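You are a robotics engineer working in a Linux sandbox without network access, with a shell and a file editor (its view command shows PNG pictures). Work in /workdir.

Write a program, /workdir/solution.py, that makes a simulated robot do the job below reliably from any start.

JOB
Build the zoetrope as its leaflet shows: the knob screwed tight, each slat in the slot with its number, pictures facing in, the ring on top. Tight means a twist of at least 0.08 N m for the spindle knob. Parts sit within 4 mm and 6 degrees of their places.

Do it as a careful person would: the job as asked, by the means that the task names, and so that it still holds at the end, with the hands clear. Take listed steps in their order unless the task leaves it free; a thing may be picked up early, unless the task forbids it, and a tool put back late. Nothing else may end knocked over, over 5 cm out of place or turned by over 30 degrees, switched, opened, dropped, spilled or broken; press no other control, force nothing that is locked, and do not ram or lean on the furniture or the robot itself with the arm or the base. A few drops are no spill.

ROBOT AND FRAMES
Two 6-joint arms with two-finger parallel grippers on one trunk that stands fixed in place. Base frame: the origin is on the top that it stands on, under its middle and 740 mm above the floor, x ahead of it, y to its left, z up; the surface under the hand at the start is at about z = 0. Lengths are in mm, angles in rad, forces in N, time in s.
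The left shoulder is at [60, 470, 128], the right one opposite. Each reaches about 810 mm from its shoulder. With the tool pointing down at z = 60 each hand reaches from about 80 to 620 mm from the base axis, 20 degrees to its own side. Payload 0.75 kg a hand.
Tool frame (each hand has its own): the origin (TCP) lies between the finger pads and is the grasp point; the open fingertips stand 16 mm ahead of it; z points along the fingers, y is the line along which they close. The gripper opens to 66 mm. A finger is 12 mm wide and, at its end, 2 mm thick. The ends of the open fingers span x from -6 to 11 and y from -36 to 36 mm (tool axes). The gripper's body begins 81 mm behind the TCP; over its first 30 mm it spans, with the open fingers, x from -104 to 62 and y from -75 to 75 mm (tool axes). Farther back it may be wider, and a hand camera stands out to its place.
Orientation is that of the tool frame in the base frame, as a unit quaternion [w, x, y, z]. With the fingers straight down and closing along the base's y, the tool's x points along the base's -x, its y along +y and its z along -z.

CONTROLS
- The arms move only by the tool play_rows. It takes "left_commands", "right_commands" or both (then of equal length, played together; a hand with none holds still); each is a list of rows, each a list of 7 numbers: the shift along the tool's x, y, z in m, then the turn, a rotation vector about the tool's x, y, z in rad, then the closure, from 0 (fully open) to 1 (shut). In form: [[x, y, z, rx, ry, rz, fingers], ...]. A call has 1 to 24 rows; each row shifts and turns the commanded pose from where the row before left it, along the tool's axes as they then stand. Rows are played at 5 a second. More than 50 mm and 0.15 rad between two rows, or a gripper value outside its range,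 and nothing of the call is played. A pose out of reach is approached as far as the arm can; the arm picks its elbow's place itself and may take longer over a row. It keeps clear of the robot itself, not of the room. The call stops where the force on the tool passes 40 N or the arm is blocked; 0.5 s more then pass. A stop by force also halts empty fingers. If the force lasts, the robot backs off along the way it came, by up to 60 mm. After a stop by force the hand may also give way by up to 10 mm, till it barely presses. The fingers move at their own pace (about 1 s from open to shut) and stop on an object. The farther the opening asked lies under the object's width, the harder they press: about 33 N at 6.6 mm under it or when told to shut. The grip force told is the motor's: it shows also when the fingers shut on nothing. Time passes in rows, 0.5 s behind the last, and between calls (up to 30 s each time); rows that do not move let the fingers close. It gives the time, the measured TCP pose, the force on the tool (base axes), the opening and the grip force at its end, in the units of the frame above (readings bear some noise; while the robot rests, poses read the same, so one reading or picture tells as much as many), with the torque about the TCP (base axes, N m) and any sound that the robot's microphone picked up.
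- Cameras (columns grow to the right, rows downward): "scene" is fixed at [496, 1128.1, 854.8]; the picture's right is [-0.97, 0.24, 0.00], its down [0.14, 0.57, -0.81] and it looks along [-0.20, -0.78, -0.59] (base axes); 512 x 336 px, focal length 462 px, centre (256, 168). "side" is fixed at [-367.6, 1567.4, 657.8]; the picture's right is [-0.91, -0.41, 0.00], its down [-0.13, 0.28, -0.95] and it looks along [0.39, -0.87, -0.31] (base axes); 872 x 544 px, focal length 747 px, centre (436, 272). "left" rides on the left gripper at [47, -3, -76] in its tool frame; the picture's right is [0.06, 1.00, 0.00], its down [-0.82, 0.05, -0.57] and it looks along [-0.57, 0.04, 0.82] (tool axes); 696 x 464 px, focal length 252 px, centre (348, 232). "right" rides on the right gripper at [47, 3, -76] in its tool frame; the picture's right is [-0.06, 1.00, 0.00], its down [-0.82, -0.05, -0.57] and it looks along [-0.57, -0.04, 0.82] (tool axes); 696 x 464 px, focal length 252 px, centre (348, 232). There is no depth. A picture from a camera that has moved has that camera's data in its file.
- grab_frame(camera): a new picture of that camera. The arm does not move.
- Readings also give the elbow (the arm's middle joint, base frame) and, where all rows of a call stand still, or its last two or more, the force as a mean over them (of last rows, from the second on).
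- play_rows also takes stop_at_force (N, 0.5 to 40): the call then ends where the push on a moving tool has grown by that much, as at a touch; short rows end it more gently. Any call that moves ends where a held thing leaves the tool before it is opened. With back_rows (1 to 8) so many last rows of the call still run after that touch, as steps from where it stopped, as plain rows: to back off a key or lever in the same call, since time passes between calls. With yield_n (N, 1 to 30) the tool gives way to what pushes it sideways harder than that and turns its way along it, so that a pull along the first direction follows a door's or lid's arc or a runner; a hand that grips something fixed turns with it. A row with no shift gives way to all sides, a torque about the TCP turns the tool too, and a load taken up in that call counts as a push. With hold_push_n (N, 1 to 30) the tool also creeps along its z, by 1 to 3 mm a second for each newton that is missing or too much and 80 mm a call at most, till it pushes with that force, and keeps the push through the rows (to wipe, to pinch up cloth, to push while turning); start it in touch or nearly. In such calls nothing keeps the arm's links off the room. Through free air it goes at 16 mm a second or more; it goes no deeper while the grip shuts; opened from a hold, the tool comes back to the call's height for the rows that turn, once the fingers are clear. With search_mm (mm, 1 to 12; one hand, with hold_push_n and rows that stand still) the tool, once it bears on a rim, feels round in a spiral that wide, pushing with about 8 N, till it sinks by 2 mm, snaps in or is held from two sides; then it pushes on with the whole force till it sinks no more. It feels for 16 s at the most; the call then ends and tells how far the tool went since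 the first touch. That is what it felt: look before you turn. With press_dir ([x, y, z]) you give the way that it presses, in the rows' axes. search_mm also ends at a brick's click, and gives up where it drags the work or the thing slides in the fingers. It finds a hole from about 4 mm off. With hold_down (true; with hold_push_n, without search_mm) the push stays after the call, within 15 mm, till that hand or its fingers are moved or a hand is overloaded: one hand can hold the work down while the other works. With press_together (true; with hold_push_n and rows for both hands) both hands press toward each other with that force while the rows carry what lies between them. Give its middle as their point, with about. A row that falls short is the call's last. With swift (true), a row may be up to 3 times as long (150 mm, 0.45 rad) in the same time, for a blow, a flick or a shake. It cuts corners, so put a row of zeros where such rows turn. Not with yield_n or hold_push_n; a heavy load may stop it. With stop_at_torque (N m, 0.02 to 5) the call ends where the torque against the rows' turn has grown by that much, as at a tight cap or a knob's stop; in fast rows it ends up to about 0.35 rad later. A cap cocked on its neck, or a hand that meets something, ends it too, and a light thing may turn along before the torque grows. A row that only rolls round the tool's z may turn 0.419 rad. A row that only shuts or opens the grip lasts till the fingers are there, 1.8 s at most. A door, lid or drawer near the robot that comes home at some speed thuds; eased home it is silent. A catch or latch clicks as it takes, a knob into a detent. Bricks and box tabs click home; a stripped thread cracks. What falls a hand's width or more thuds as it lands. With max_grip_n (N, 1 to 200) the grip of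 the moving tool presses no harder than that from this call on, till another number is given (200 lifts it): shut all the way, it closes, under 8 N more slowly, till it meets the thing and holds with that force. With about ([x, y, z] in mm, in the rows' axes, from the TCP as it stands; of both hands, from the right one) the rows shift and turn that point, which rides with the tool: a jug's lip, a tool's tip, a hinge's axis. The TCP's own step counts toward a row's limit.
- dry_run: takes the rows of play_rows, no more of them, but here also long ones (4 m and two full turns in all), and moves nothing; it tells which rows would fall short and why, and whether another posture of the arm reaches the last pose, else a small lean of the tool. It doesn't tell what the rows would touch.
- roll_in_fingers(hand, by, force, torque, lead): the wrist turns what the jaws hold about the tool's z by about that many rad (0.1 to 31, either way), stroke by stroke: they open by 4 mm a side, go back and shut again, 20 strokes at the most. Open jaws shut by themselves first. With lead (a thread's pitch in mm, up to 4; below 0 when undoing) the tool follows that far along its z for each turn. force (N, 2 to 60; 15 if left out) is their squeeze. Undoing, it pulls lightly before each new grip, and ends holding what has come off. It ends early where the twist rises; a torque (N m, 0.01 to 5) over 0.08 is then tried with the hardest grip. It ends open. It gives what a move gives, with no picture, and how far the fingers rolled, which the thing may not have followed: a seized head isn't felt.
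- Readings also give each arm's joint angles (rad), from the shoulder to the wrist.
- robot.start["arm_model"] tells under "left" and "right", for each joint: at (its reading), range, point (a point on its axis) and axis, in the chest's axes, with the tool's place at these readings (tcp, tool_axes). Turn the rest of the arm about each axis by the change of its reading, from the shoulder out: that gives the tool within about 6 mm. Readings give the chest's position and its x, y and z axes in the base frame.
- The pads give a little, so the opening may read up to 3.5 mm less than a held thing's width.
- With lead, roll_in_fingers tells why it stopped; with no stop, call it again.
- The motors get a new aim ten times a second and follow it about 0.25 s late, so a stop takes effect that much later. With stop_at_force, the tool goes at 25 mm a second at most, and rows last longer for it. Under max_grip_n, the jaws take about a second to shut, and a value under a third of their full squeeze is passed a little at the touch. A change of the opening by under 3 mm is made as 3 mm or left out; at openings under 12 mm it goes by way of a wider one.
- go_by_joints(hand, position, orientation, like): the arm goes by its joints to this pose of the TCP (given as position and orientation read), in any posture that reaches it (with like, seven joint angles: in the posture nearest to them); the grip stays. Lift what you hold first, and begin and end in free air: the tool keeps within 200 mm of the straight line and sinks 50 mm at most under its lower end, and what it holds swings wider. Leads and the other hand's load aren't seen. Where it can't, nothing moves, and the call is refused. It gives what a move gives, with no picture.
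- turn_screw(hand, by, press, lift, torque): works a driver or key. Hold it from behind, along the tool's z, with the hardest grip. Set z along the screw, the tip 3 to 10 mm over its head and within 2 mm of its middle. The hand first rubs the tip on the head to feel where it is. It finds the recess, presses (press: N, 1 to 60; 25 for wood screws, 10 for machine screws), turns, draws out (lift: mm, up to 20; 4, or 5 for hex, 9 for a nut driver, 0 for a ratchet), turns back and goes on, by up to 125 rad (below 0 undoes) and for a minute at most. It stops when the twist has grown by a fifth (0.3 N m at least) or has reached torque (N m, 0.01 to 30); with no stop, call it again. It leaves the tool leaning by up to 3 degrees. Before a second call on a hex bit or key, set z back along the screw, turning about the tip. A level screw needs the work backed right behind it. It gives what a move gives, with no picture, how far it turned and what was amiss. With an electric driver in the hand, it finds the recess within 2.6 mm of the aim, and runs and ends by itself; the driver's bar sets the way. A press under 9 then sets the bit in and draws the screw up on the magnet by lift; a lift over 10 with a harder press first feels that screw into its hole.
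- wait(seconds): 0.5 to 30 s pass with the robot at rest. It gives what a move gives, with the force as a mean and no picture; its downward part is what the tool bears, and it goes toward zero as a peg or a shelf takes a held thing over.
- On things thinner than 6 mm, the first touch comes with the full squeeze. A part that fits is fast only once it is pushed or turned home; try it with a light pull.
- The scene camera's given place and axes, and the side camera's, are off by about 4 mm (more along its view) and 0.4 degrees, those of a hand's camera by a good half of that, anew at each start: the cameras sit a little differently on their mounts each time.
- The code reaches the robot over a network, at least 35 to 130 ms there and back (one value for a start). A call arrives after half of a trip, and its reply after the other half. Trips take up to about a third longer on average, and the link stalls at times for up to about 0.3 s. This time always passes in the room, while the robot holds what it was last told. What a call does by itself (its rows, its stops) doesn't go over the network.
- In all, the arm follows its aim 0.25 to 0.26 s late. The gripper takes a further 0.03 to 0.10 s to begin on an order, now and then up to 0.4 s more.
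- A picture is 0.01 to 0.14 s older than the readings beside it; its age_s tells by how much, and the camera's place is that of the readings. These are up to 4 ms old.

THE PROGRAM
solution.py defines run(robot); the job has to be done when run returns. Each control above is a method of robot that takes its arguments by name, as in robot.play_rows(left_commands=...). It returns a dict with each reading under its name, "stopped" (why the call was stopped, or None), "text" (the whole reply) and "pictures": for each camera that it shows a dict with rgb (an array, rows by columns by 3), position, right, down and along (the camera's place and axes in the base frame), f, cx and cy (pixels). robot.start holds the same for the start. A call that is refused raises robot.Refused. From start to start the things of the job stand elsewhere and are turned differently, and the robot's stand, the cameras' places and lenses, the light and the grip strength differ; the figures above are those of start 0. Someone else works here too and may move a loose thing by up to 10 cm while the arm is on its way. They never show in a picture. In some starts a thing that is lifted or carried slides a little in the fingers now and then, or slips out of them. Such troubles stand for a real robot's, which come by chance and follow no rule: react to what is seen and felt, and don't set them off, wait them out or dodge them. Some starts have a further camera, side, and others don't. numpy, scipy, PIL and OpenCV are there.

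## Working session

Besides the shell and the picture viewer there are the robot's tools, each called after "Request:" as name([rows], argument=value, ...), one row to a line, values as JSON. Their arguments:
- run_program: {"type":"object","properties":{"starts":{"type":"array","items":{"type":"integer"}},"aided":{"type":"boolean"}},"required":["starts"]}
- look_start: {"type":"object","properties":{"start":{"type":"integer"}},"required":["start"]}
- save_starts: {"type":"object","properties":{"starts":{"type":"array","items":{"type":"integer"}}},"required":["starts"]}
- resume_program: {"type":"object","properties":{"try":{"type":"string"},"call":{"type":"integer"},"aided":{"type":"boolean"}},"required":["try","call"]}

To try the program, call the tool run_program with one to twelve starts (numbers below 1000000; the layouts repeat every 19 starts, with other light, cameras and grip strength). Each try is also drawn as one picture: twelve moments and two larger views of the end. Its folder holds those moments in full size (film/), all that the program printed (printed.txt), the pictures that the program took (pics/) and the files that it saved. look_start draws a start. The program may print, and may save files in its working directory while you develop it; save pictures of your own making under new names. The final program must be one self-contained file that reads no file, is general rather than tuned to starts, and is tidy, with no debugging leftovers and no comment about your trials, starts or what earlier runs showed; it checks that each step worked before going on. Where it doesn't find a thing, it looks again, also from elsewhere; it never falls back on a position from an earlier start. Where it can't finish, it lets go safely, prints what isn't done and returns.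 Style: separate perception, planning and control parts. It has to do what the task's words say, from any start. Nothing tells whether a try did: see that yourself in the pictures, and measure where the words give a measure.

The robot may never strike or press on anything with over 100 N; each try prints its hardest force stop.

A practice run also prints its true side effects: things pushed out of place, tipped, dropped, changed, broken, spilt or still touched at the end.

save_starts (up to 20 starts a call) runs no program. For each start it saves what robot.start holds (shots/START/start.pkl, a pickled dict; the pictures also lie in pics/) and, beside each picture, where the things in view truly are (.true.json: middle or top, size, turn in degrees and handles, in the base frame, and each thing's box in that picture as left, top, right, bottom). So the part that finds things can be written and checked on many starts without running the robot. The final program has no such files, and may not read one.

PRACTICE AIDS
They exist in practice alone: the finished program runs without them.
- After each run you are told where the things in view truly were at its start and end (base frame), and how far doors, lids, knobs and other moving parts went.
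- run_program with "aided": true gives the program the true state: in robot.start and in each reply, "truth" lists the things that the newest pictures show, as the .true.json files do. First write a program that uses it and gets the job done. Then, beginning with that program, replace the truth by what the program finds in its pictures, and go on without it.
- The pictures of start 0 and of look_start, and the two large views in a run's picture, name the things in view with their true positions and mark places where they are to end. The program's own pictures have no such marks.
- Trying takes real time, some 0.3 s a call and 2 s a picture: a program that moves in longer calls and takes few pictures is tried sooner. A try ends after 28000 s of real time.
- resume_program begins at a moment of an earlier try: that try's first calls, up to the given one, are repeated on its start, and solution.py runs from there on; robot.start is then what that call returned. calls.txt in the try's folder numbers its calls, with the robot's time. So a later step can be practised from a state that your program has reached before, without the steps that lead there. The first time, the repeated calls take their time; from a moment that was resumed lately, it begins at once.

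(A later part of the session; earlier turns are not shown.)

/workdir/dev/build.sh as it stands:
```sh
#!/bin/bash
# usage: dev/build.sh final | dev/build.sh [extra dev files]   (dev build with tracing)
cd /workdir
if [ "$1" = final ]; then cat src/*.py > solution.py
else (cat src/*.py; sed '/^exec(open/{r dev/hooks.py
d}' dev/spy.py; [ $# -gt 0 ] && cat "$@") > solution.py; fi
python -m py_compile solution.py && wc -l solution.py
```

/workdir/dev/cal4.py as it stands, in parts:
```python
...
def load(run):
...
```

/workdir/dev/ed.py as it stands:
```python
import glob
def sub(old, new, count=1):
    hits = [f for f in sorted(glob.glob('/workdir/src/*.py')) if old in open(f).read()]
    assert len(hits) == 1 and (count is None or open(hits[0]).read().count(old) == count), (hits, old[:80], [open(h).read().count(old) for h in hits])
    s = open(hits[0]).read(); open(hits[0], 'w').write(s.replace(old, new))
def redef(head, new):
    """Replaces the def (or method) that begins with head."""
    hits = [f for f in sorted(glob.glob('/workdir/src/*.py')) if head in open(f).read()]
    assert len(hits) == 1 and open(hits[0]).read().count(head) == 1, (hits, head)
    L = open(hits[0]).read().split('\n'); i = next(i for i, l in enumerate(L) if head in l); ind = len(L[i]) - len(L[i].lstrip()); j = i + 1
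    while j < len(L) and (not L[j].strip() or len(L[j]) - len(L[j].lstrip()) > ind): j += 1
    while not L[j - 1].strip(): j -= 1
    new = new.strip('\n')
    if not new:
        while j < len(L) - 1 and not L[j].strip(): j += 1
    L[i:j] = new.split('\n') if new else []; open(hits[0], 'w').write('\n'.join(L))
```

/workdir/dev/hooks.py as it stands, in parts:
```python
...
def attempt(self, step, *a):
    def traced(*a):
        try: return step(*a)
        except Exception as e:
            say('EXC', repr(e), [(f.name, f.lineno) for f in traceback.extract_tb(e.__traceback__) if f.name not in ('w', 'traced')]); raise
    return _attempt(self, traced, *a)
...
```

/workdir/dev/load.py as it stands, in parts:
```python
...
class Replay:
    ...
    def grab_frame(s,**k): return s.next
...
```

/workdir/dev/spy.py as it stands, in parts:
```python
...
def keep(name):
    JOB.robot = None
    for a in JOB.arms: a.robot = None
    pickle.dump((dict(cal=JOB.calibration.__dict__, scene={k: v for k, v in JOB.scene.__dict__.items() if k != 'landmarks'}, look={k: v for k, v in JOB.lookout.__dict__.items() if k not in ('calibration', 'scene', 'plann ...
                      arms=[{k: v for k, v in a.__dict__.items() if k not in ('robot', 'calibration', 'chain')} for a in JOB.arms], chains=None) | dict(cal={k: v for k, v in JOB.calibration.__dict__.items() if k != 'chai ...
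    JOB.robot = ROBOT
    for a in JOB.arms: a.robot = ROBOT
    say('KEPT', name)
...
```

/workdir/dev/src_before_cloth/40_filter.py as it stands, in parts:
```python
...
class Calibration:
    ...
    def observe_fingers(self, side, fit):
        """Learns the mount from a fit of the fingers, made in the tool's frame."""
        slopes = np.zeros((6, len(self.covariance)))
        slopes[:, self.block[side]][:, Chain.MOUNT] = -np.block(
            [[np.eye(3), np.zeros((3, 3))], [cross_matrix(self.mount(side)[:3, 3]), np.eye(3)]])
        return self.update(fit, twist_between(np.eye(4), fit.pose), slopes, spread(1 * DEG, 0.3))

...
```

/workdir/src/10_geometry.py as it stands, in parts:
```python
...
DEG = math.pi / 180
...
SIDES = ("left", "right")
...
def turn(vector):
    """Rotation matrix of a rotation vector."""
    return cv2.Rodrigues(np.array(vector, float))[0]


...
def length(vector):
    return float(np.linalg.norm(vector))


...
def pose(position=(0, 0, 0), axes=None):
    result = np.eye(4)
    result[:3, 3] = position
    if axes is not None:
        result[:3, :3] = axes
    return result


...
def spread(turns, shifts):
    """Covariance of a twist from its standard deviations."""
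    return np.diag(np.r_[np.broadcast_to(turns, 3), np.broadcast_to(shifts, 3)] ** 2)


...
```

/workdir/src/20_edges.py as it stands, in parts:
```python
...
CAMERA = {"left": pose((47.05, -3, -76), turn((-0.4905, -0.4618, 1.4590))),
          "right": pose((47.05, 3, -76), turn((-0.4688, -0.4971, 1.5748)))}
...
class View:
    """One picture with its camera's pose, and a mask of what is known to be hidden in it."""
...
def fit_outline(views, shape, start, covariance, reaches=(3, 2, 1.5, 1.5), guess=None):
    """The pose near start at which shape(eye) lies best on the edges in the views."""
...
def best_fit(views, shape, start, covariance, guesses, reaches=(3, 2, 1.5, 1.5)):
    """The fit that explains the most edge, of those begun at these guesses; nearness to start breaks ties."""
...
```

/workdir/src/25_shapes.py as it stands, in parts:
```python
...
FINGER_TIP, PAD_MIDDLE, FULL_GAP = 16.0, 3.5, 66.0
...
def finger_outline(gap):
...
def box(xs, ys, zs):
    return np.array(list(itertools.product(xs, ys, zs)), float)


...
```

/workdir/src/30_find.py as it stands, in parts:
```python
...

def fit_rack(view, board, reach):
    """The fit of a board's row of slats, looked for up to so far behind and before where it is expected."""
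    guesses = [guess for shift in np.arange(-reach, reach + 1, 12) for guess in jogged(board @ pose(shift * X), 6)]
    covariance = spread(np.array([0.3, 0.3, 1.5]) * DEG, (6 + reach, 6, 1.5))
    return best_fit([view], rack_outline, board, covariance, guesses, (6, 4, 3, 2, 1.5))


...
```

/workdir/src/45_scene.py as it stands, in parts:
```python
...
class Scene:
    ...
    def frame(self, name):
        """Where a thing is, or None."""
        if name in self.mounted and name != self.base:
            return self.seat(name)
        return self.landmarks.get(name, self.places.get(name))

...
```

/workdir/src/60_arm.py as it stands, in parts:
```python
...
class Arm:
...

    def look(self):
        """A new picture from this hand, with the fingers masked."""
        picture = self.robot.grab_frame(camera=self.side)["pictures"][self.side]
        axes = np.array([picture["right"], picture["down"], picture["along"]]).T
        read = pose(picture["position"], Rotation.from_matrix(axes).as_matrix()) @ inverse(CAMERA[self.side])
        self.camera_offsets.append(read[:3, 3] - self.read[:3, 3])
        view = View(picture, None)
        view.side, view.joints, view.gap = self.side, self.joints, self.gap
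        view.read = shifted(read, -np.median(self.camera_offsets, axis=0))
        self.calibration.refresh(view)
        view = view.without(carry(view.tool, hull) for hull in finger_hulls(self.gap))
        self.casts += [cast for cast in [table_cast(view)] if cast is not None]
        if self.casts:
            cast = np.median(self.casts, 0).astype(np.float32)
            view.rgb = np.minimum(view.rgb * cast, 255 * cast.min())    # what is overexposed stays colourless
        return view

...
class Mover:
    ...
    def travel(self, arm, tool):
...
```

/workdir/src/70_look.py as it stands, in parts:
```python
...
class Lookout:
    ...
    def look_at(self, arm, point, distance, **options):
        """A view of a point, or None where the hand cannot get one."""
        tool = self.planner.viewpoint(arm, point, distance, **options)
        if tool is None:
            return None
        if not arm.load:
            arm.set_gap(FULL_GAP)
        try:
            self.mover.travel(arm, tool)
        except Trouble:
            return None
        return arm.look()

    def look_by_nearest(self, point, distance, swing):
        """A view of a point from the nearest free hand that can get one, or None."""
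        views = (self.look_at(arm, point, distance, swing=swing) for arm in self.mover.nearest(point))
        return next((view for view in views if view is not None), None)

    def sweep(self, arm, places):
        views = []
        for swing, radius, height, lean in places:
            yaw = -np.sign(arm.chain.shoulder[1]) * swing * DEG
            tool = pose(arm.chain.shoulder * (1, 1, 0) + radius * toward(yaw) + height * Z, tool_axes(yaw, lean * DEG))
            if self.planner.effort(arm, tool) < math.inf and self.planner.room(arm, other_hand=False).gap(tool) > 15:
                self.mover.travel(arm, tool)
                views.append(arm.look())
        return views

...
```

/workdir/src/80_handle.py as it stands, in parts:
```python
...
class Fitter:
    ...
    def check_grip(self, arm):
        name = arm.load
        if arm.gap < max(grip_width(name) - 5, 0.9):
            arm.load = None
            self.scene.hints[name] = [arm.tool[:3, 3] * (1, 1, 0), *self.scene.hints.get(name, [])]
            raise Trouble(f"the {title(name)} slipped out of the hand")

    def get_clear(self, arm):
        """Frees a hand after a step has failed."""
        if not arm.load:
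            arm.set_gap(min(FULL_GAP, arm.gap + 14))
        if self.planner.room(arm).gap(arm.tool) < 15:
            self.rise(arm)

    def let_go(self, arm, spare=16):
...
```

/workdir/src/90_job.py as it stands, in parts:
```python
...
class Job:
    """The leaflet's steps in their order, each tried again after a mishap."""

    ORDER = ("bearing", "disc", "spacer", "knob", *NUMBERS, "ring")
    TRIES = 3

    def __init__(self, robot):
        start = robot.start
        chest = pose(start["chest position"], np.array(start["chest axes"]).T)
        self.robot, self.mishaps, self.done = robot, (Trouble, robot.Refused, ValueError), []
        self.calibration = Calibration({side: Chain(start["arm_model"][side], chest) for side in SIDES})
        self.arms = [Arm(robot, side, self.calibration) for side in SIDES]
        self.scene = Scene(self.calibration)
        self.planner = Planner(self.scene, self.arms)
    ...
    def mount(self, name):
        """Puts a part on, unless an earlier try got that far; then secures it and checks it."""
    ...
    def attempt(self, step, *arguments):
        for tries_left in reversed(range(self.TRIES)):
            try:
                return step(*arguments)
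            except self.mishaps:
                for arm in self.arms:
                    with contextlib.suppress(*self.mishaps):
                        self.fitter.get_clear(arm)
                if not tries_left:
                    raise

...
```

View /workdir/tmp/m.png

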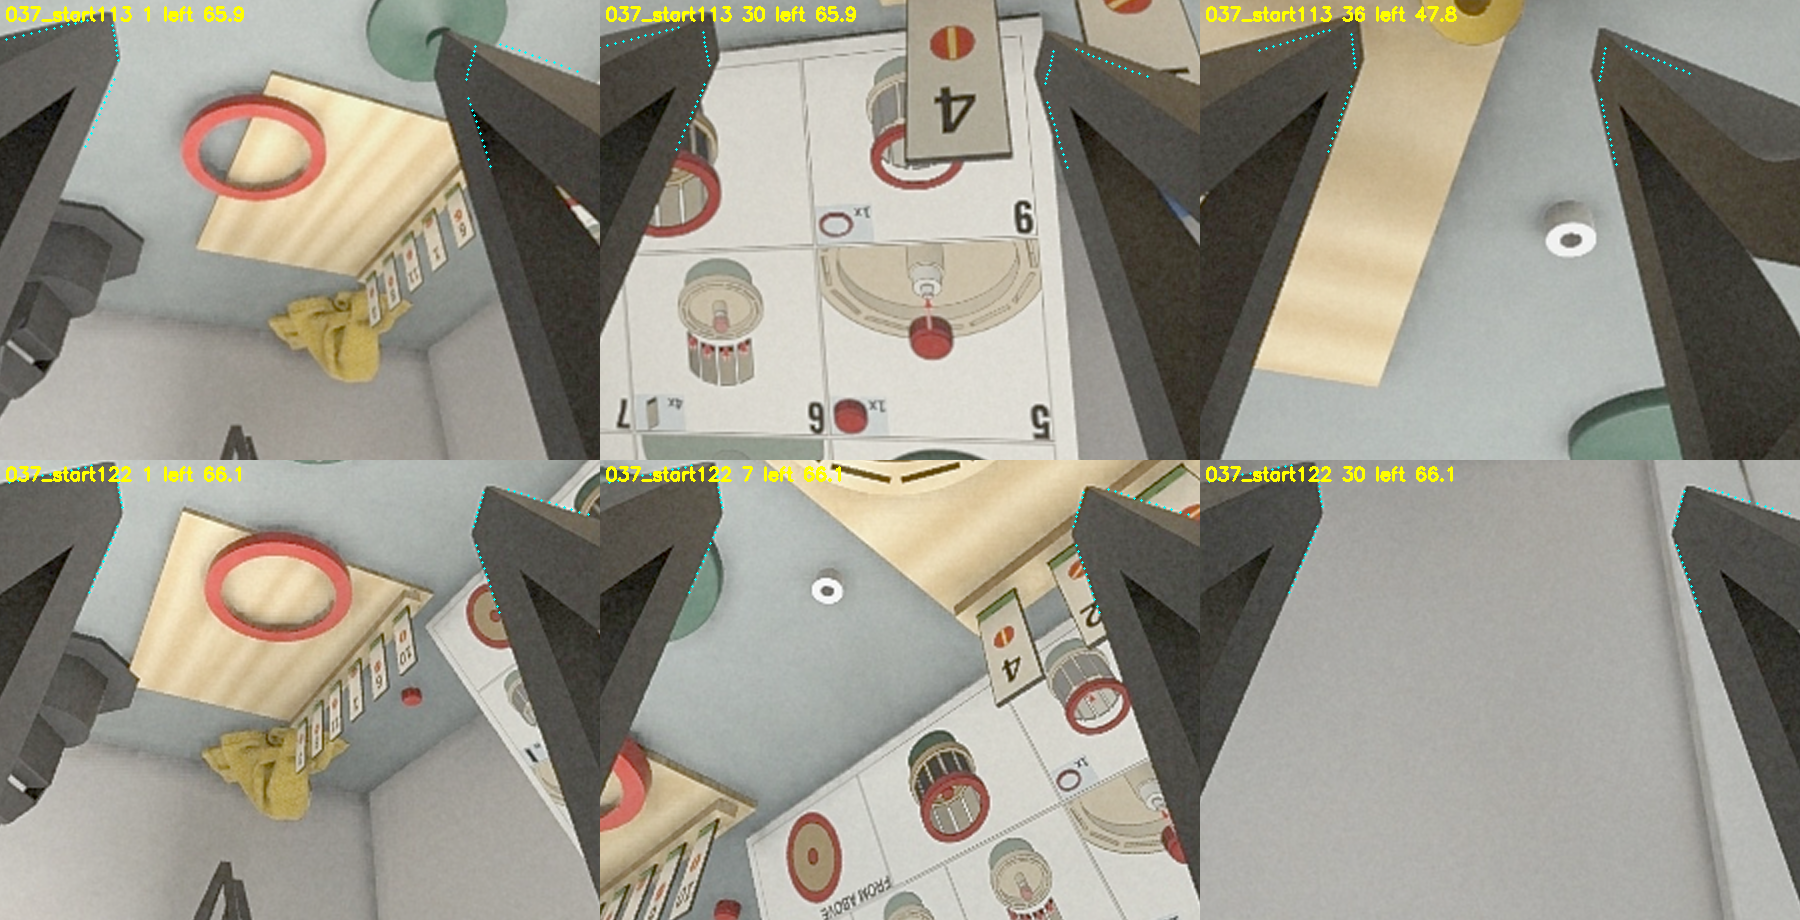

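```bash
cd /workdir; cat runs/037_start113/pics/000_left.json; cat > tmp/a.py <<'E'
exec(open('/workdir/dev/load.py').read())
import json, re, time
seen={}
for d in sorted(glob.glob('runs/*_start*/pics'))+sorted(glob.glob('shots/*/pics')):
    m=re.search(r'start(\d+)|shots/(\d+)',d); n=int(m.group(1) or m.group(2))
    if os.path.exists(d+'/000_left.png') and n not in seen: seen[n]=d
print(len(seen))
res=[]
for n,d in sorted(seen.items()):
  for side in SIDES:
    J=json.load(open(f'{d}/000_{side}.json')); J=J.get('camera',J) if isinstance(J.get('camera'),dict) else J
    v=View(dict(rgb=cv2.imread(f'{d}/000_{side}.png')[...,::-1],f=J['f'],cx=J['cx'],cy=J['cy']),CAMERA[side])
    a=fit_outline([v], lambda eye: finger_outline(FULL_GAP), pose(), spread(0.3 * DEG, 2.5), (10, 6, 3, 2, 1.5))
    t=time.time()
    g=[pose(s) for s in box(*[(-5,0,5)]*3)]
    b=best_fit([v], lambda eye: finger_outline(FULL_GAP), pose(), spread(0.3 * DEG, 2.5), g,(8, 5, 3, 2, 1.5))
    res.append((n,side,a.share,b.share,*b.pose[:3,3]))
    if a.share<0.9 or b.share<0.9 or length(a.pose[:3,3]-b.pose[:3,3])>0.6: print(n,side,'%.2f'%a.share,a.pose[:3,3],'%.2f'%b.share,b.pose[:3,3],'%.2f'%(time.time()-t))
R=np.array([r[2:] for r in res]); print(R.mean(0),R.std(0),R.min(0),R.max(0))
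E
python tmp/a.py
```

```text
{"position": [242.7, 202.5, 379.8], "right": [-0.0574, 0.9983, 0.013], "down": [0.8215, 0.0398, 0.5689], "along": [0.5674, 0.0434, -0.8223], "f": 251.5, "cx": 348.0, "cy": 232.0, "age_s": 0.029}89
0 right 0.41 [-0.6  -1.2   2.27] 1.00 [-1.69 -1.3  -4.25] 0.12
13 right 0.84 [ 1.55  1.86 -1.02] 0.84 [ 1.55  1.86 -1.02] 0.12
24 right 0.89 [-0.82  1.8  -0.71] 0.89 [-0.82  1.8  -0.72] 0.13
27 right 0.86 [ 1.97 -0.3  -3.32] 0.86 [ 1.97 -0.3  -3.33] 0.12
30 right 0.89 [-2.1   0.12  2.1 ] 0.89 [-2.09  0.13  2.09] 0.12
37 left 0.72 [-0.36 -0.9  -2.15] 0.72 [-0.36 -0.9  -2.13] 0.11
43 right 0.84 [-0.74  2.33  0.33] 0.84 [-0.75  2.34  0.34] 0.12
60 left 0.56 [-0.92 -2.69 -1.58] 0.94 [-1.95 -3.25  0.01] 0.11
90 left 0.53 [-2.8  -1.15 -0.14] 0.94 [-4.15 -2.03  2.58] 0.11
113 left 0.83 [ 0.19 -1.32 -8.34] 1.00 [-3.16 -4.41  1.69] 0.11
124 left 0.81 [-2.35  0.99  0.6 ] 0.81 [-2.35  0.99  0.59] 0.11
131 left 0.88 [-1.17 -0.42  1.23] 0.88 [-1.17 -0.42  1.23] 0.11
[ 0.97  0.98 -0.54 -0.01 -0.49] [0.07 0.04 1.84 1.4  2.46] [ 0.41  0.72 -4.81 -4.41 -7.66] [1.   1.   4.18 3.67 6.63]
```

```bash
cd /workdir; python - <<'E'
import sys; sys.path.insert(0,'dev')
from ed import *
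sub('''    def sweep(self, arm, places):
        views = []
        for swing''','''    def stations(self, arm, places):
        """Takes a hand to each of some places above the table in turn."""
        for swing''')
sub('''                self.mover.travel(arm, tool)
                views.append(arm.look())
        return views

    def calibrate_mount(self, side, picture):
        """Finds how a camera sits on its hand, from the open fingers in its picture."""
        view = View(picture, self.calibration.mount(side))
        fit = fit_outline([view], lambda eye: finger_outline(FULL_GAP), pose(), spread(0.3 * DEG, 2.5), (10, 6, 3, 2, 1.5))
        self.calibration.observe_fingers(side, fit)
''','''                self.mover.travel(arm, tool)
                yield tool

    def sweep(self, arm, places):
        return [arm.look() for _ in self.stations(arm, places)]

    def calibrate_mount(self, arm):
        """Finds how a camera sits on its hand from the open fingers, before other backgrounds if they show badly."""
        fits = []
        for _ in itertools.chain([arm.tool], self.stations(arm, self.SURVEY)):
            fits.append(fit_fingers(View(arm.picture(), self.calibration.mount(arm.side))))
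            if fits[-1].share > 0.9:
                break
        self.calibration.observe_fingers(arm.side, max(fits, key=lambda fit: fit.share))
''')
sub('''def fit_rack(view, board, reach):''','''def fit_fingers(view):
    """The fit of the open fingers in a view whose camera is given in the tool's frame."""
    guesses = [pose(shift) for shift in box(*[(-5, 0, 5)] * 3)]
    return best_fit([view], lambda eye: finger_outline(FULL_GAP), pose(), spread(0.3 * DEG, 2.5), guesses, (8, 5, 3, 2, 1.5))


def fit_rack(view, board, reach):''')
sub('''    def look(self):
        """A new picture from this hand, with the fingers masked."""
        picture = self.robot.grab_frame(camera=self.side)["pictures"][self.side]
''','''    def picture(self):
        return self.robot.grab_frame(camera=self.side)["pictures"][self.side]

    def look(self):
        """A new view from this hand, with the fingers masked."""
        picture = self.picture()
''')
sub('''        for side in SIDES:
            self.lookout.calibrate_mount(side, self.robot.start["pictures"][side])
''','''        for arm in self.arms:
            self.attempt(self.lookout.calibrate_mount, arm)
''')
E
grep -n "self.robot" src/90_job.py; echo "trace(None, 'fit_fingers', after=lambda r, v: r.pose[:3, 3])" >> dev/hooks.py
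grep -n -A60 "KEPT ring" runs/037_start114/out.txt | cut -c1-230
```

```text
16:        self.robot, self.mishaps, self.done = robot, (Trouble, robot.Refused, ValueError), []
395: 634   930  KEPT ring
396- 634   930  lay_ring 
397- 634   930   pick ring
398- 634   930    choose_grip ring -> (R,[ 51.9 -46.9  19. ]^180.0>-135,39.90) tool [ 308.5 -188.2   28.8]^0.1>45
399- 638   937    refit v103 ring -> True fit(0.95,120) d[-0.3  0.   0.   0.1  0.2 -0.2] est [ 256.7 -141.1   17.7] ^0.3>0 true [251.0, -144.0, 17.0] ^0>74.0
400- 643   943    close_on R -> True gap 16.1 off [ 0.1 -0.2 -0.   1.5  0.7 -0. ]
401- 645   947   STOPPED stopped in row 5 (right hand): the held thing left the tool; the commanded pose is now the measured one
402- 645   947   TROUBLE lay_ring the right hand was stopped on its way
403- 645   947  EXC Trouble('the right hand was stopped on its way') [('mount', 2833), ('mount', 2655), ('lay_ring', 2558), ('travel', 1696)]
404- 646   948  lay_ring 
405- 646   948   pick ring
406- 647   951   TROUBLE lay_ring the ring slipped out of the hand
407- 647   951  EXC Trouble('the ring slipped out of the hand') [('mount', 2833), ('mount', 2655), ('lay_ring', 2559), ('check_grip', 2185)]
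408- 649   954  lay_ring 
409- 649   954   pick ring
410- 649   954    find ring
411- 652   958     candidates  -> ([ 252.5 -150.     9. ])
412- 652   958     likeliest v104 ring -> (0.99,[ 252.4 -158.1   10.4]^1.5>-0)
413- 652   958     recognise ring [239.1 -50.3   0. ] -> v104 est [ 252.3 -158.3   18.4] ^1.5>-0 
414- 652   958    choose_grip ring -> (R,[ 51.9 -46.9  19. ]^180.0>-135,39.90) tool [ 304.1 -205.5   28.6]^1.5>45
415- 655   962    refit v105 ring -> True fit(0.97,127) d[-1.6  0.5  0.   0.7 -0.2 -1.1] est [ 253.  -158.3   17.3] ^0.2>0 true [247.0, -161.0, 17.0] ^0>76.0
416- 661   968    close_on R -> True gap 15.2 off [ 0.1 -0.1  0.   0.8 -0.  -0.2]
417- 663   974   confirm_base R
418- 666   978    dial v106 None
419- 666   978    sight v106 disc -> True fit(0.94,81) d[ 0.1 -0.1 -0.   0.  -0.4  0.2] m1 est [234.   19.1  61. ] ^0.3>-166 true [230.0, 16.0, 61.0] ^0>102.0
420- 667   978   check_load R v106 -> v107 fit(0.84,199) d[ 0.9 -0.   0.1 -1.2  0.2  1.3] slid [-0.9 -0.  -0.1  1.2  0.2 -1.3]est [231.9  18.7 172.6] ^0.6>-45 
421- 671   984   lower 22.8 went 17.6 [  0.4   0.9 123. ] gap 15.0
422- 674   988  centre_ring 
423- 675   988   sight v108 disc -> False fit(0.15,11) d[-0.  -0.   0.   2.  -1.8 -0. ]
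424- 675   988   fit_at_seat v108 ring -> fit(0.97,105) fit(0.97,105) d[ 0.1  0.  -0.  -0.4  1.1  0.3] est [233.6  20.3 133.3] ^0.1>-0 
425- 675   988  check_seat ring
426- 676   988   sight v109 disc -> False fit(0.15,11) d[ 0.   0.   0.1  1.9 -0.5 -0. ]
427- 676   988   fit_at_seat v109 ring -> fit(0.96,103) fit(0.96,103) d[ 0.   0.  -0.  -0.4  1.1  0. ] est [233.6  20.3 133. ] ^0.0>-0 
428- 678   994  KEPT end
429- 678   994  END ['foot', 'bearing', 'disc', 'spacer', 'knob', 1, 2, 3, 4, 5, 6, 7, 8, 9, 10, 11, 12, 'ring'] cpu 62
```

```bash
cd /workdir; grep -n -A90 "KEPT ring" runs/037_start131/out.txt | cut -c1-230
```

```text
384: 623   996  KEPT ring
385- 623   996  lay_ring 
386- 623   996   pick ring
387- 623   996    choose_grip ring -> (R,[ 51.9 -46.9  19. ]^180.0>-135,39.90) tool [ 337.3 -244.9   28.9]^0.4>45
388- 627  1004    refit v95 ring -> True fit(0.98,133) d[-0.3 -0.   0.  -2.7 -1.4 -0.6] est [ 282.7 -199.3   17.8] ^0.1>0 
389- 631  1009    close_on R -> True gap 15.6 off [ 0.2 -0.1 -0.1  0.4  0.7 -0.8]
390- 633  1014   confirm_base R
391- 636  1019    dial v96 None
392- 636  1019    sight v96 disc -> True fit(0.97,85) d[ 0.1 -0.1 -0.   0.2 -0.3  0.2] m1 est [232.   -2.   61.4] ^0.3>180 true [233.0, -1.0, 61.0] ^0>89.0
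393- 637  1019   check_load R v96 -> v97 fit(0.85,222) d[-0.1 -0.3 -0.2  2.1  1.  -0.8] slid [ 0.2 -0.2  0.2 -2.3 -0.2  0.8]est [235.5  -1.3 172.9] ^0.5>-16 
394- 641  1025   lower 22.4 went 10.1 [  2.9   0.2 131.5] gap 15.6
395- 642  1026   confirm_base R
396- 644  1026    dial v98 None
397- 644  1026    sight v98 disc -> True fit(0.98,87) d[-0.1 -0.1 -0.  -0.6 -0.  -0. ] m1 est [231.4  -1.9  61.4] ^0.2>180 true [232.0, -1.0, 61.0] ^0>90.0
398- 645  1026   check_load R v98 -> v99 fit(0.51,132) d[ 2.  -3.1 -0.5  5.7  3.4 -0.8] slid [-0.3 -3.7  0.5 -6.6  0.2  0.8]est [237.7   1.  159.2] ^3.5>-16 
399- 648  1032   lower 25.9 went 22.6 [  1.2   0.4 121.4] gap 15.2
400- 651  1036  centre_ring 
401- 652  1036   sight v100 disc -> False fit(0.21,16) d[-0.  -0.  -0.  -1.7 -2.   0. ]
402- 652  1036   fit_at_seat v100 ring -> fit(0.48,70) fit(0.48,70) d[ 3.6  0.2 -0.  -1.2 -0.2  5.4] est [230.3  -2.6 138.4] ^3.6>0 
403- 656  1043   sight v101 disc -> False fit(0.07,2) d[-0.  -0.  -0.  -1.2  0.2 -0. ]
404- 656  1043   fit_at_seat v101 ring -> fit(0.85,194) fit(0.85,194) d[ 4.4 -2.6 -0.  -2.4 -0.7  6. ] est [228.6  -3.2 139. ] ^5.1>-0 
405- 658  1046   sight v102 disc -> False fit(0.27,4) d[ 0.  -0.  -0.  -7.4  2.1  0. ]
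406- 658  1046   fit_at_seat v102 ring -> fit(0.95,216) fit(0.95,216) d[ 4.5 -2.9 -0.  -2.9 -1.1  6. ] est [228.1  -3.6 138.9] ^5.4>-0 
407- 660  1050   sight v103 disc -> False fit(0.15,8) d[ 0.  -0.  -0.  -5.2  0.6 -0. ]
408- 660  1050   fit_at_seat v103 ring -> fit(0.90,205) fit(0.90,205) d[ 4.6 -2.9 -0.  -2.9 -0.7  6.2] est [228.1  -3.2 139.2] ^5.5>-0 
409- 660  1050  check_seat ring
410- 661  1050   sight v104 disc -> False fit(0.17,7) d[-0.  -0.  -0.  -0.8 -5.5 -0. ]
411- 661  1050   fit_at_seat v104 ring -> fit(0.91,207) fit(0.91,207) d[ 4.6 -2.9 -0.  -2.9 -0.7  6.1] est [228.1  -3.3 139.1] ^5.5>-0 
412- 663  1054   sight v105 disc -> False fit(0.24,4) d[-0.   0.   0.   2.3  1.9  0. ]
413- 663  1054   fit_at_seat v105 ring -> fit(0.86,191) fit(0.86,191) d[ 4.5 -2.5 -0.  -2.3 -0.7  6. ] est [228.8  -3.2 138.9] ^5.1>-0 
414- 665  1056   sight v106 disc -> False fit(0.17,2) d[-0.  -0.  -0.  -1.3 -0.4 -0. ]
415- 665  1056   fit_at_seat v106 ring -> fit(0.96,218) fit(0.96,218) d[ 4.5 -2.9  0.  -2.8 -1.1  6.2] est [228.2  -3.6 139.1] ^5.4>-0 
416- 667  1060   sight v107 disc -> False fit(0.25,4) d[-0.   0.  -0.   5.  18.6  0. ]
417- 667  1060   fit_at_seat v107 ring -> fit(0.92,209) fit(0.92,209) d[ 4.6 -2.9 -0.  -2.9 -0.9  6.3] est [228.1  -3.4 139.3] ^5.4>-0 
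418- 667  1060   TROUBLE check_seat the ring does not sit in its place
419- 667  1060  EXC Trouble('the ring does not sit in its place') [('mount', 2833), ('mount', 2665), ('check_seat', 2406)]
420- 667  1060  lay_ring 
421- 667  1060   pick ring
422- 667  1060    choose_grip ring -> (R,[-62.2 -31.9  19. ]^180.0>-60,39.90) tool [165.9 -35.2 150.1]^0.0>120
423- 670  1067    refit v108 ring -> True fit(0.72,118) d[ 3.2 -2.6  0.   0.3  1.3 -0.1] est [228.1  -2.5 139. ] ^4.1>-0 
424- 676  1073    close_on R -> True gap 16.7 off [ 0.2 -0.2 -0.1  0.7 -0.1  0.7]
425- 677  1075   confirm_base R
426- 679  1078    dial v109 None
427- 679  1078    sight v109 disc -> True fit(0.90,79) d[ 0.1  0.1  0.  -0.2 -0.4  0.1] m0 est [231.3  -2.3  61.4] ^0.2>180 true [232.0, -1.0, 61.0] ^0>91.0
428- 680  1078   check_load R v109 -> v110 fit(0.78,215) d[ 1.3 -0.1  0.1 -0.5  1.2 -0.8] slid [ 0.8 -1.1 -0.1 -1.3 -0.2  0.8]est [227.6  -0.2 181.2] ^5.4>0 
429- 685  1085   lower 23.7 went 18.1 [  0.6   0.3 123.8] gap 16.7
430- 688  1089  centre_ring 
431- 689  1089   sight v111 disc -> False fit(0.14,11) d[ 0.   0.   0.1 -3.8 -3.5 -0. ]
432- 689  1089   fit_at_seat v111 ring -> fit(0.95,149) fit(0.95,149) d[-0.2 -0.2  0.  -0.5  1.1  0.3] est [230.7  -1.1 133.3] ^0.3>0 
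433- 689  1089  check_seat ring
434- 690  1089   sight v112 disc -> False fit(0.12,9) d[ 0.   0.   0.  -4.  -1.9  0. ]
435- 690  1089   fit_at_seat v112 ring -> fit(0.95,150) fit(0.95,150) d[-0.3 -0.2  0.  -0.7  1.1  0.3] est [230.6  -1.1 133.3] ^0.4>0 
436- 692  1098  KEPT end
437- 692  1098  END ['foot', 'bearing', 'disc', 'spacer', 'knob', 1, 2, 3, 4, 5, 6, 7, 8, 9, 10, 11, 12, 'ring'] cpu 73
```

```bash
cd /workdir; python - <<'E'
import sys; sys.path.insert(0,'dev')
from ed import *
sub('''        """Frees a hand after a step has failed."""
        if not arm.load:
''','''        """Frees a hand after a step has failed."""
        if arm.load and arm.load != "cloth":
            with contextlib.suppress(Trouble):
                self.check_grip(arm)
        if not arm.load:
''')
sub("    TRIES = 3\n","    TRIES = 4\n")
sub("self.robot, self.mishaps, self.done = robot, (Trouble, robot.Refused, ValueError), []","self.mishaps, self.done = (Trouble, robot.Refused, ValueError), []")
E
sed -i 's/^    JOB.robot = None$//; s/^    JOB.robot = ROBOT$//' dev/spy.py
awk '$1>=640 && $1<=650' runs/037_start114/moves.txt | cut -c1-200; dev/build.sh
```

```text
640 r 1 [ 308.2 -194.8   40.5] F [2.7 3.2 1.8] M [-0.02, 0.09, -0.04] gap 40.0 sum [-0.2 -0.2 -2.8] [ 0.1 -0.5  0.1] j [0.843, 0.229, 0.0, 1.932, -0.012, 1.005, 0.031] 
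641 r 3 [ 307.3 -196.4   29.8] F [-2.7 -3.2  0.5] M [0.11, -0.21, 0.05] gap 40.0 sum [ 1.1  0.4 13.7] [-0.1  2.1 -0. ] j [0.841, 0.257, 0.0, 1.932, -0.012, 1.002, 0.028] 
642 r 1 [ 307.2 -196.4   29.7] F [-2.2 -0.9  1.3] M [0.1, -0.14, 0.03] gap 40.0 sum [-0.2  0.  -0.3] [-0.  -0.1 -0. ] j [0.841, 0.257, 0.0, 1.932, -0.012, 1.002, 0.028] 
643 r 2 [ 307.2 -196.7   29.2] F [-0.9 -1.7  4.4] M [-0.16, -0.02, 0.03] gap 16.1 sum [0. 0. 0.] [0. 0. 0.] j [0.84, 0.258, 0.0, 1.932, -0.007, 1.002, 0.028] 
644 r 7 [ 307.3 -196.6   72.5] F [ 1.2  0.9 -6.1] M [0.11, -0.23, -0.01] gap 16.1 sum [ -1.5  -0.7 -53.9] [-0.1 -1.5  0.1] j [0.838, 0.185, 0.0, 1.871, -0.007, 1.138, 0.026] 
645 r 12 [ 259.8 -227.5  154.3] F [1.  0.4 0.5] M [-0.1, 0.14, -0.01] gap 0.0 sum [ -18.6  161.  -109.7] [ 0.7  0.4 30.2] j [0.888, -0.086, 0.0, 1.92, -0.01, 1.353, 0.168] 
646 l 2 [295.  339.1 260. ] F [ 0.3  0.  -0.5] M [-0.15, -0.09, 0.0] gap 30.8 sum [0. 0. 0.] [0. 0. 0.] j [0.476, -0.298, 0.0, 1.778, 0.044, 1.655, 0.0] 
647 r 10 [240.2 -60.7 186. ] F [-4.2 -9.9 -3.5] M [0.21, -0.13, 0.03] gap 0.0 sum [-46.2 153.5 -37.6] [ 0.3 -0.3 39.8] j [1.161, 0.337, 0.0, 1.253, -0.009, 1.595, 1.133] 
648 l 2 [294.4 339.3 260.2] F [-1.8  1.  -2.7] M [0.03, -0.2, 0.01] gap 44.9 sum [0. 0. 0.] [0. 0. 0.] j [0.475, -0.298, 0.0, 1.777, 0.045, 1.658, -0.002] 
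649 r 2 [239.9 -60.8 186.2] F [-2.8 -8.6 -3.5] M [0.13, -0.02, 0.0] gap 14.1 sum [0. 0. 0.] [0. 0. 0.] j [1.161, 0.339, 0.0, 1.25, -0.007, 1.599, 1.133] 
650 r 2 [240.  -60.7 186.3] F [-2.5 -6.6 -2.2] M [-0.13, 0.09, -0.01] gap 66.0 sum [0. 0. 0.] [0. 0. 0.] j [1.161, 0.34, 0.0, 1.248, -0.007, 1.599, 1.133] 
2864 solution.py
```

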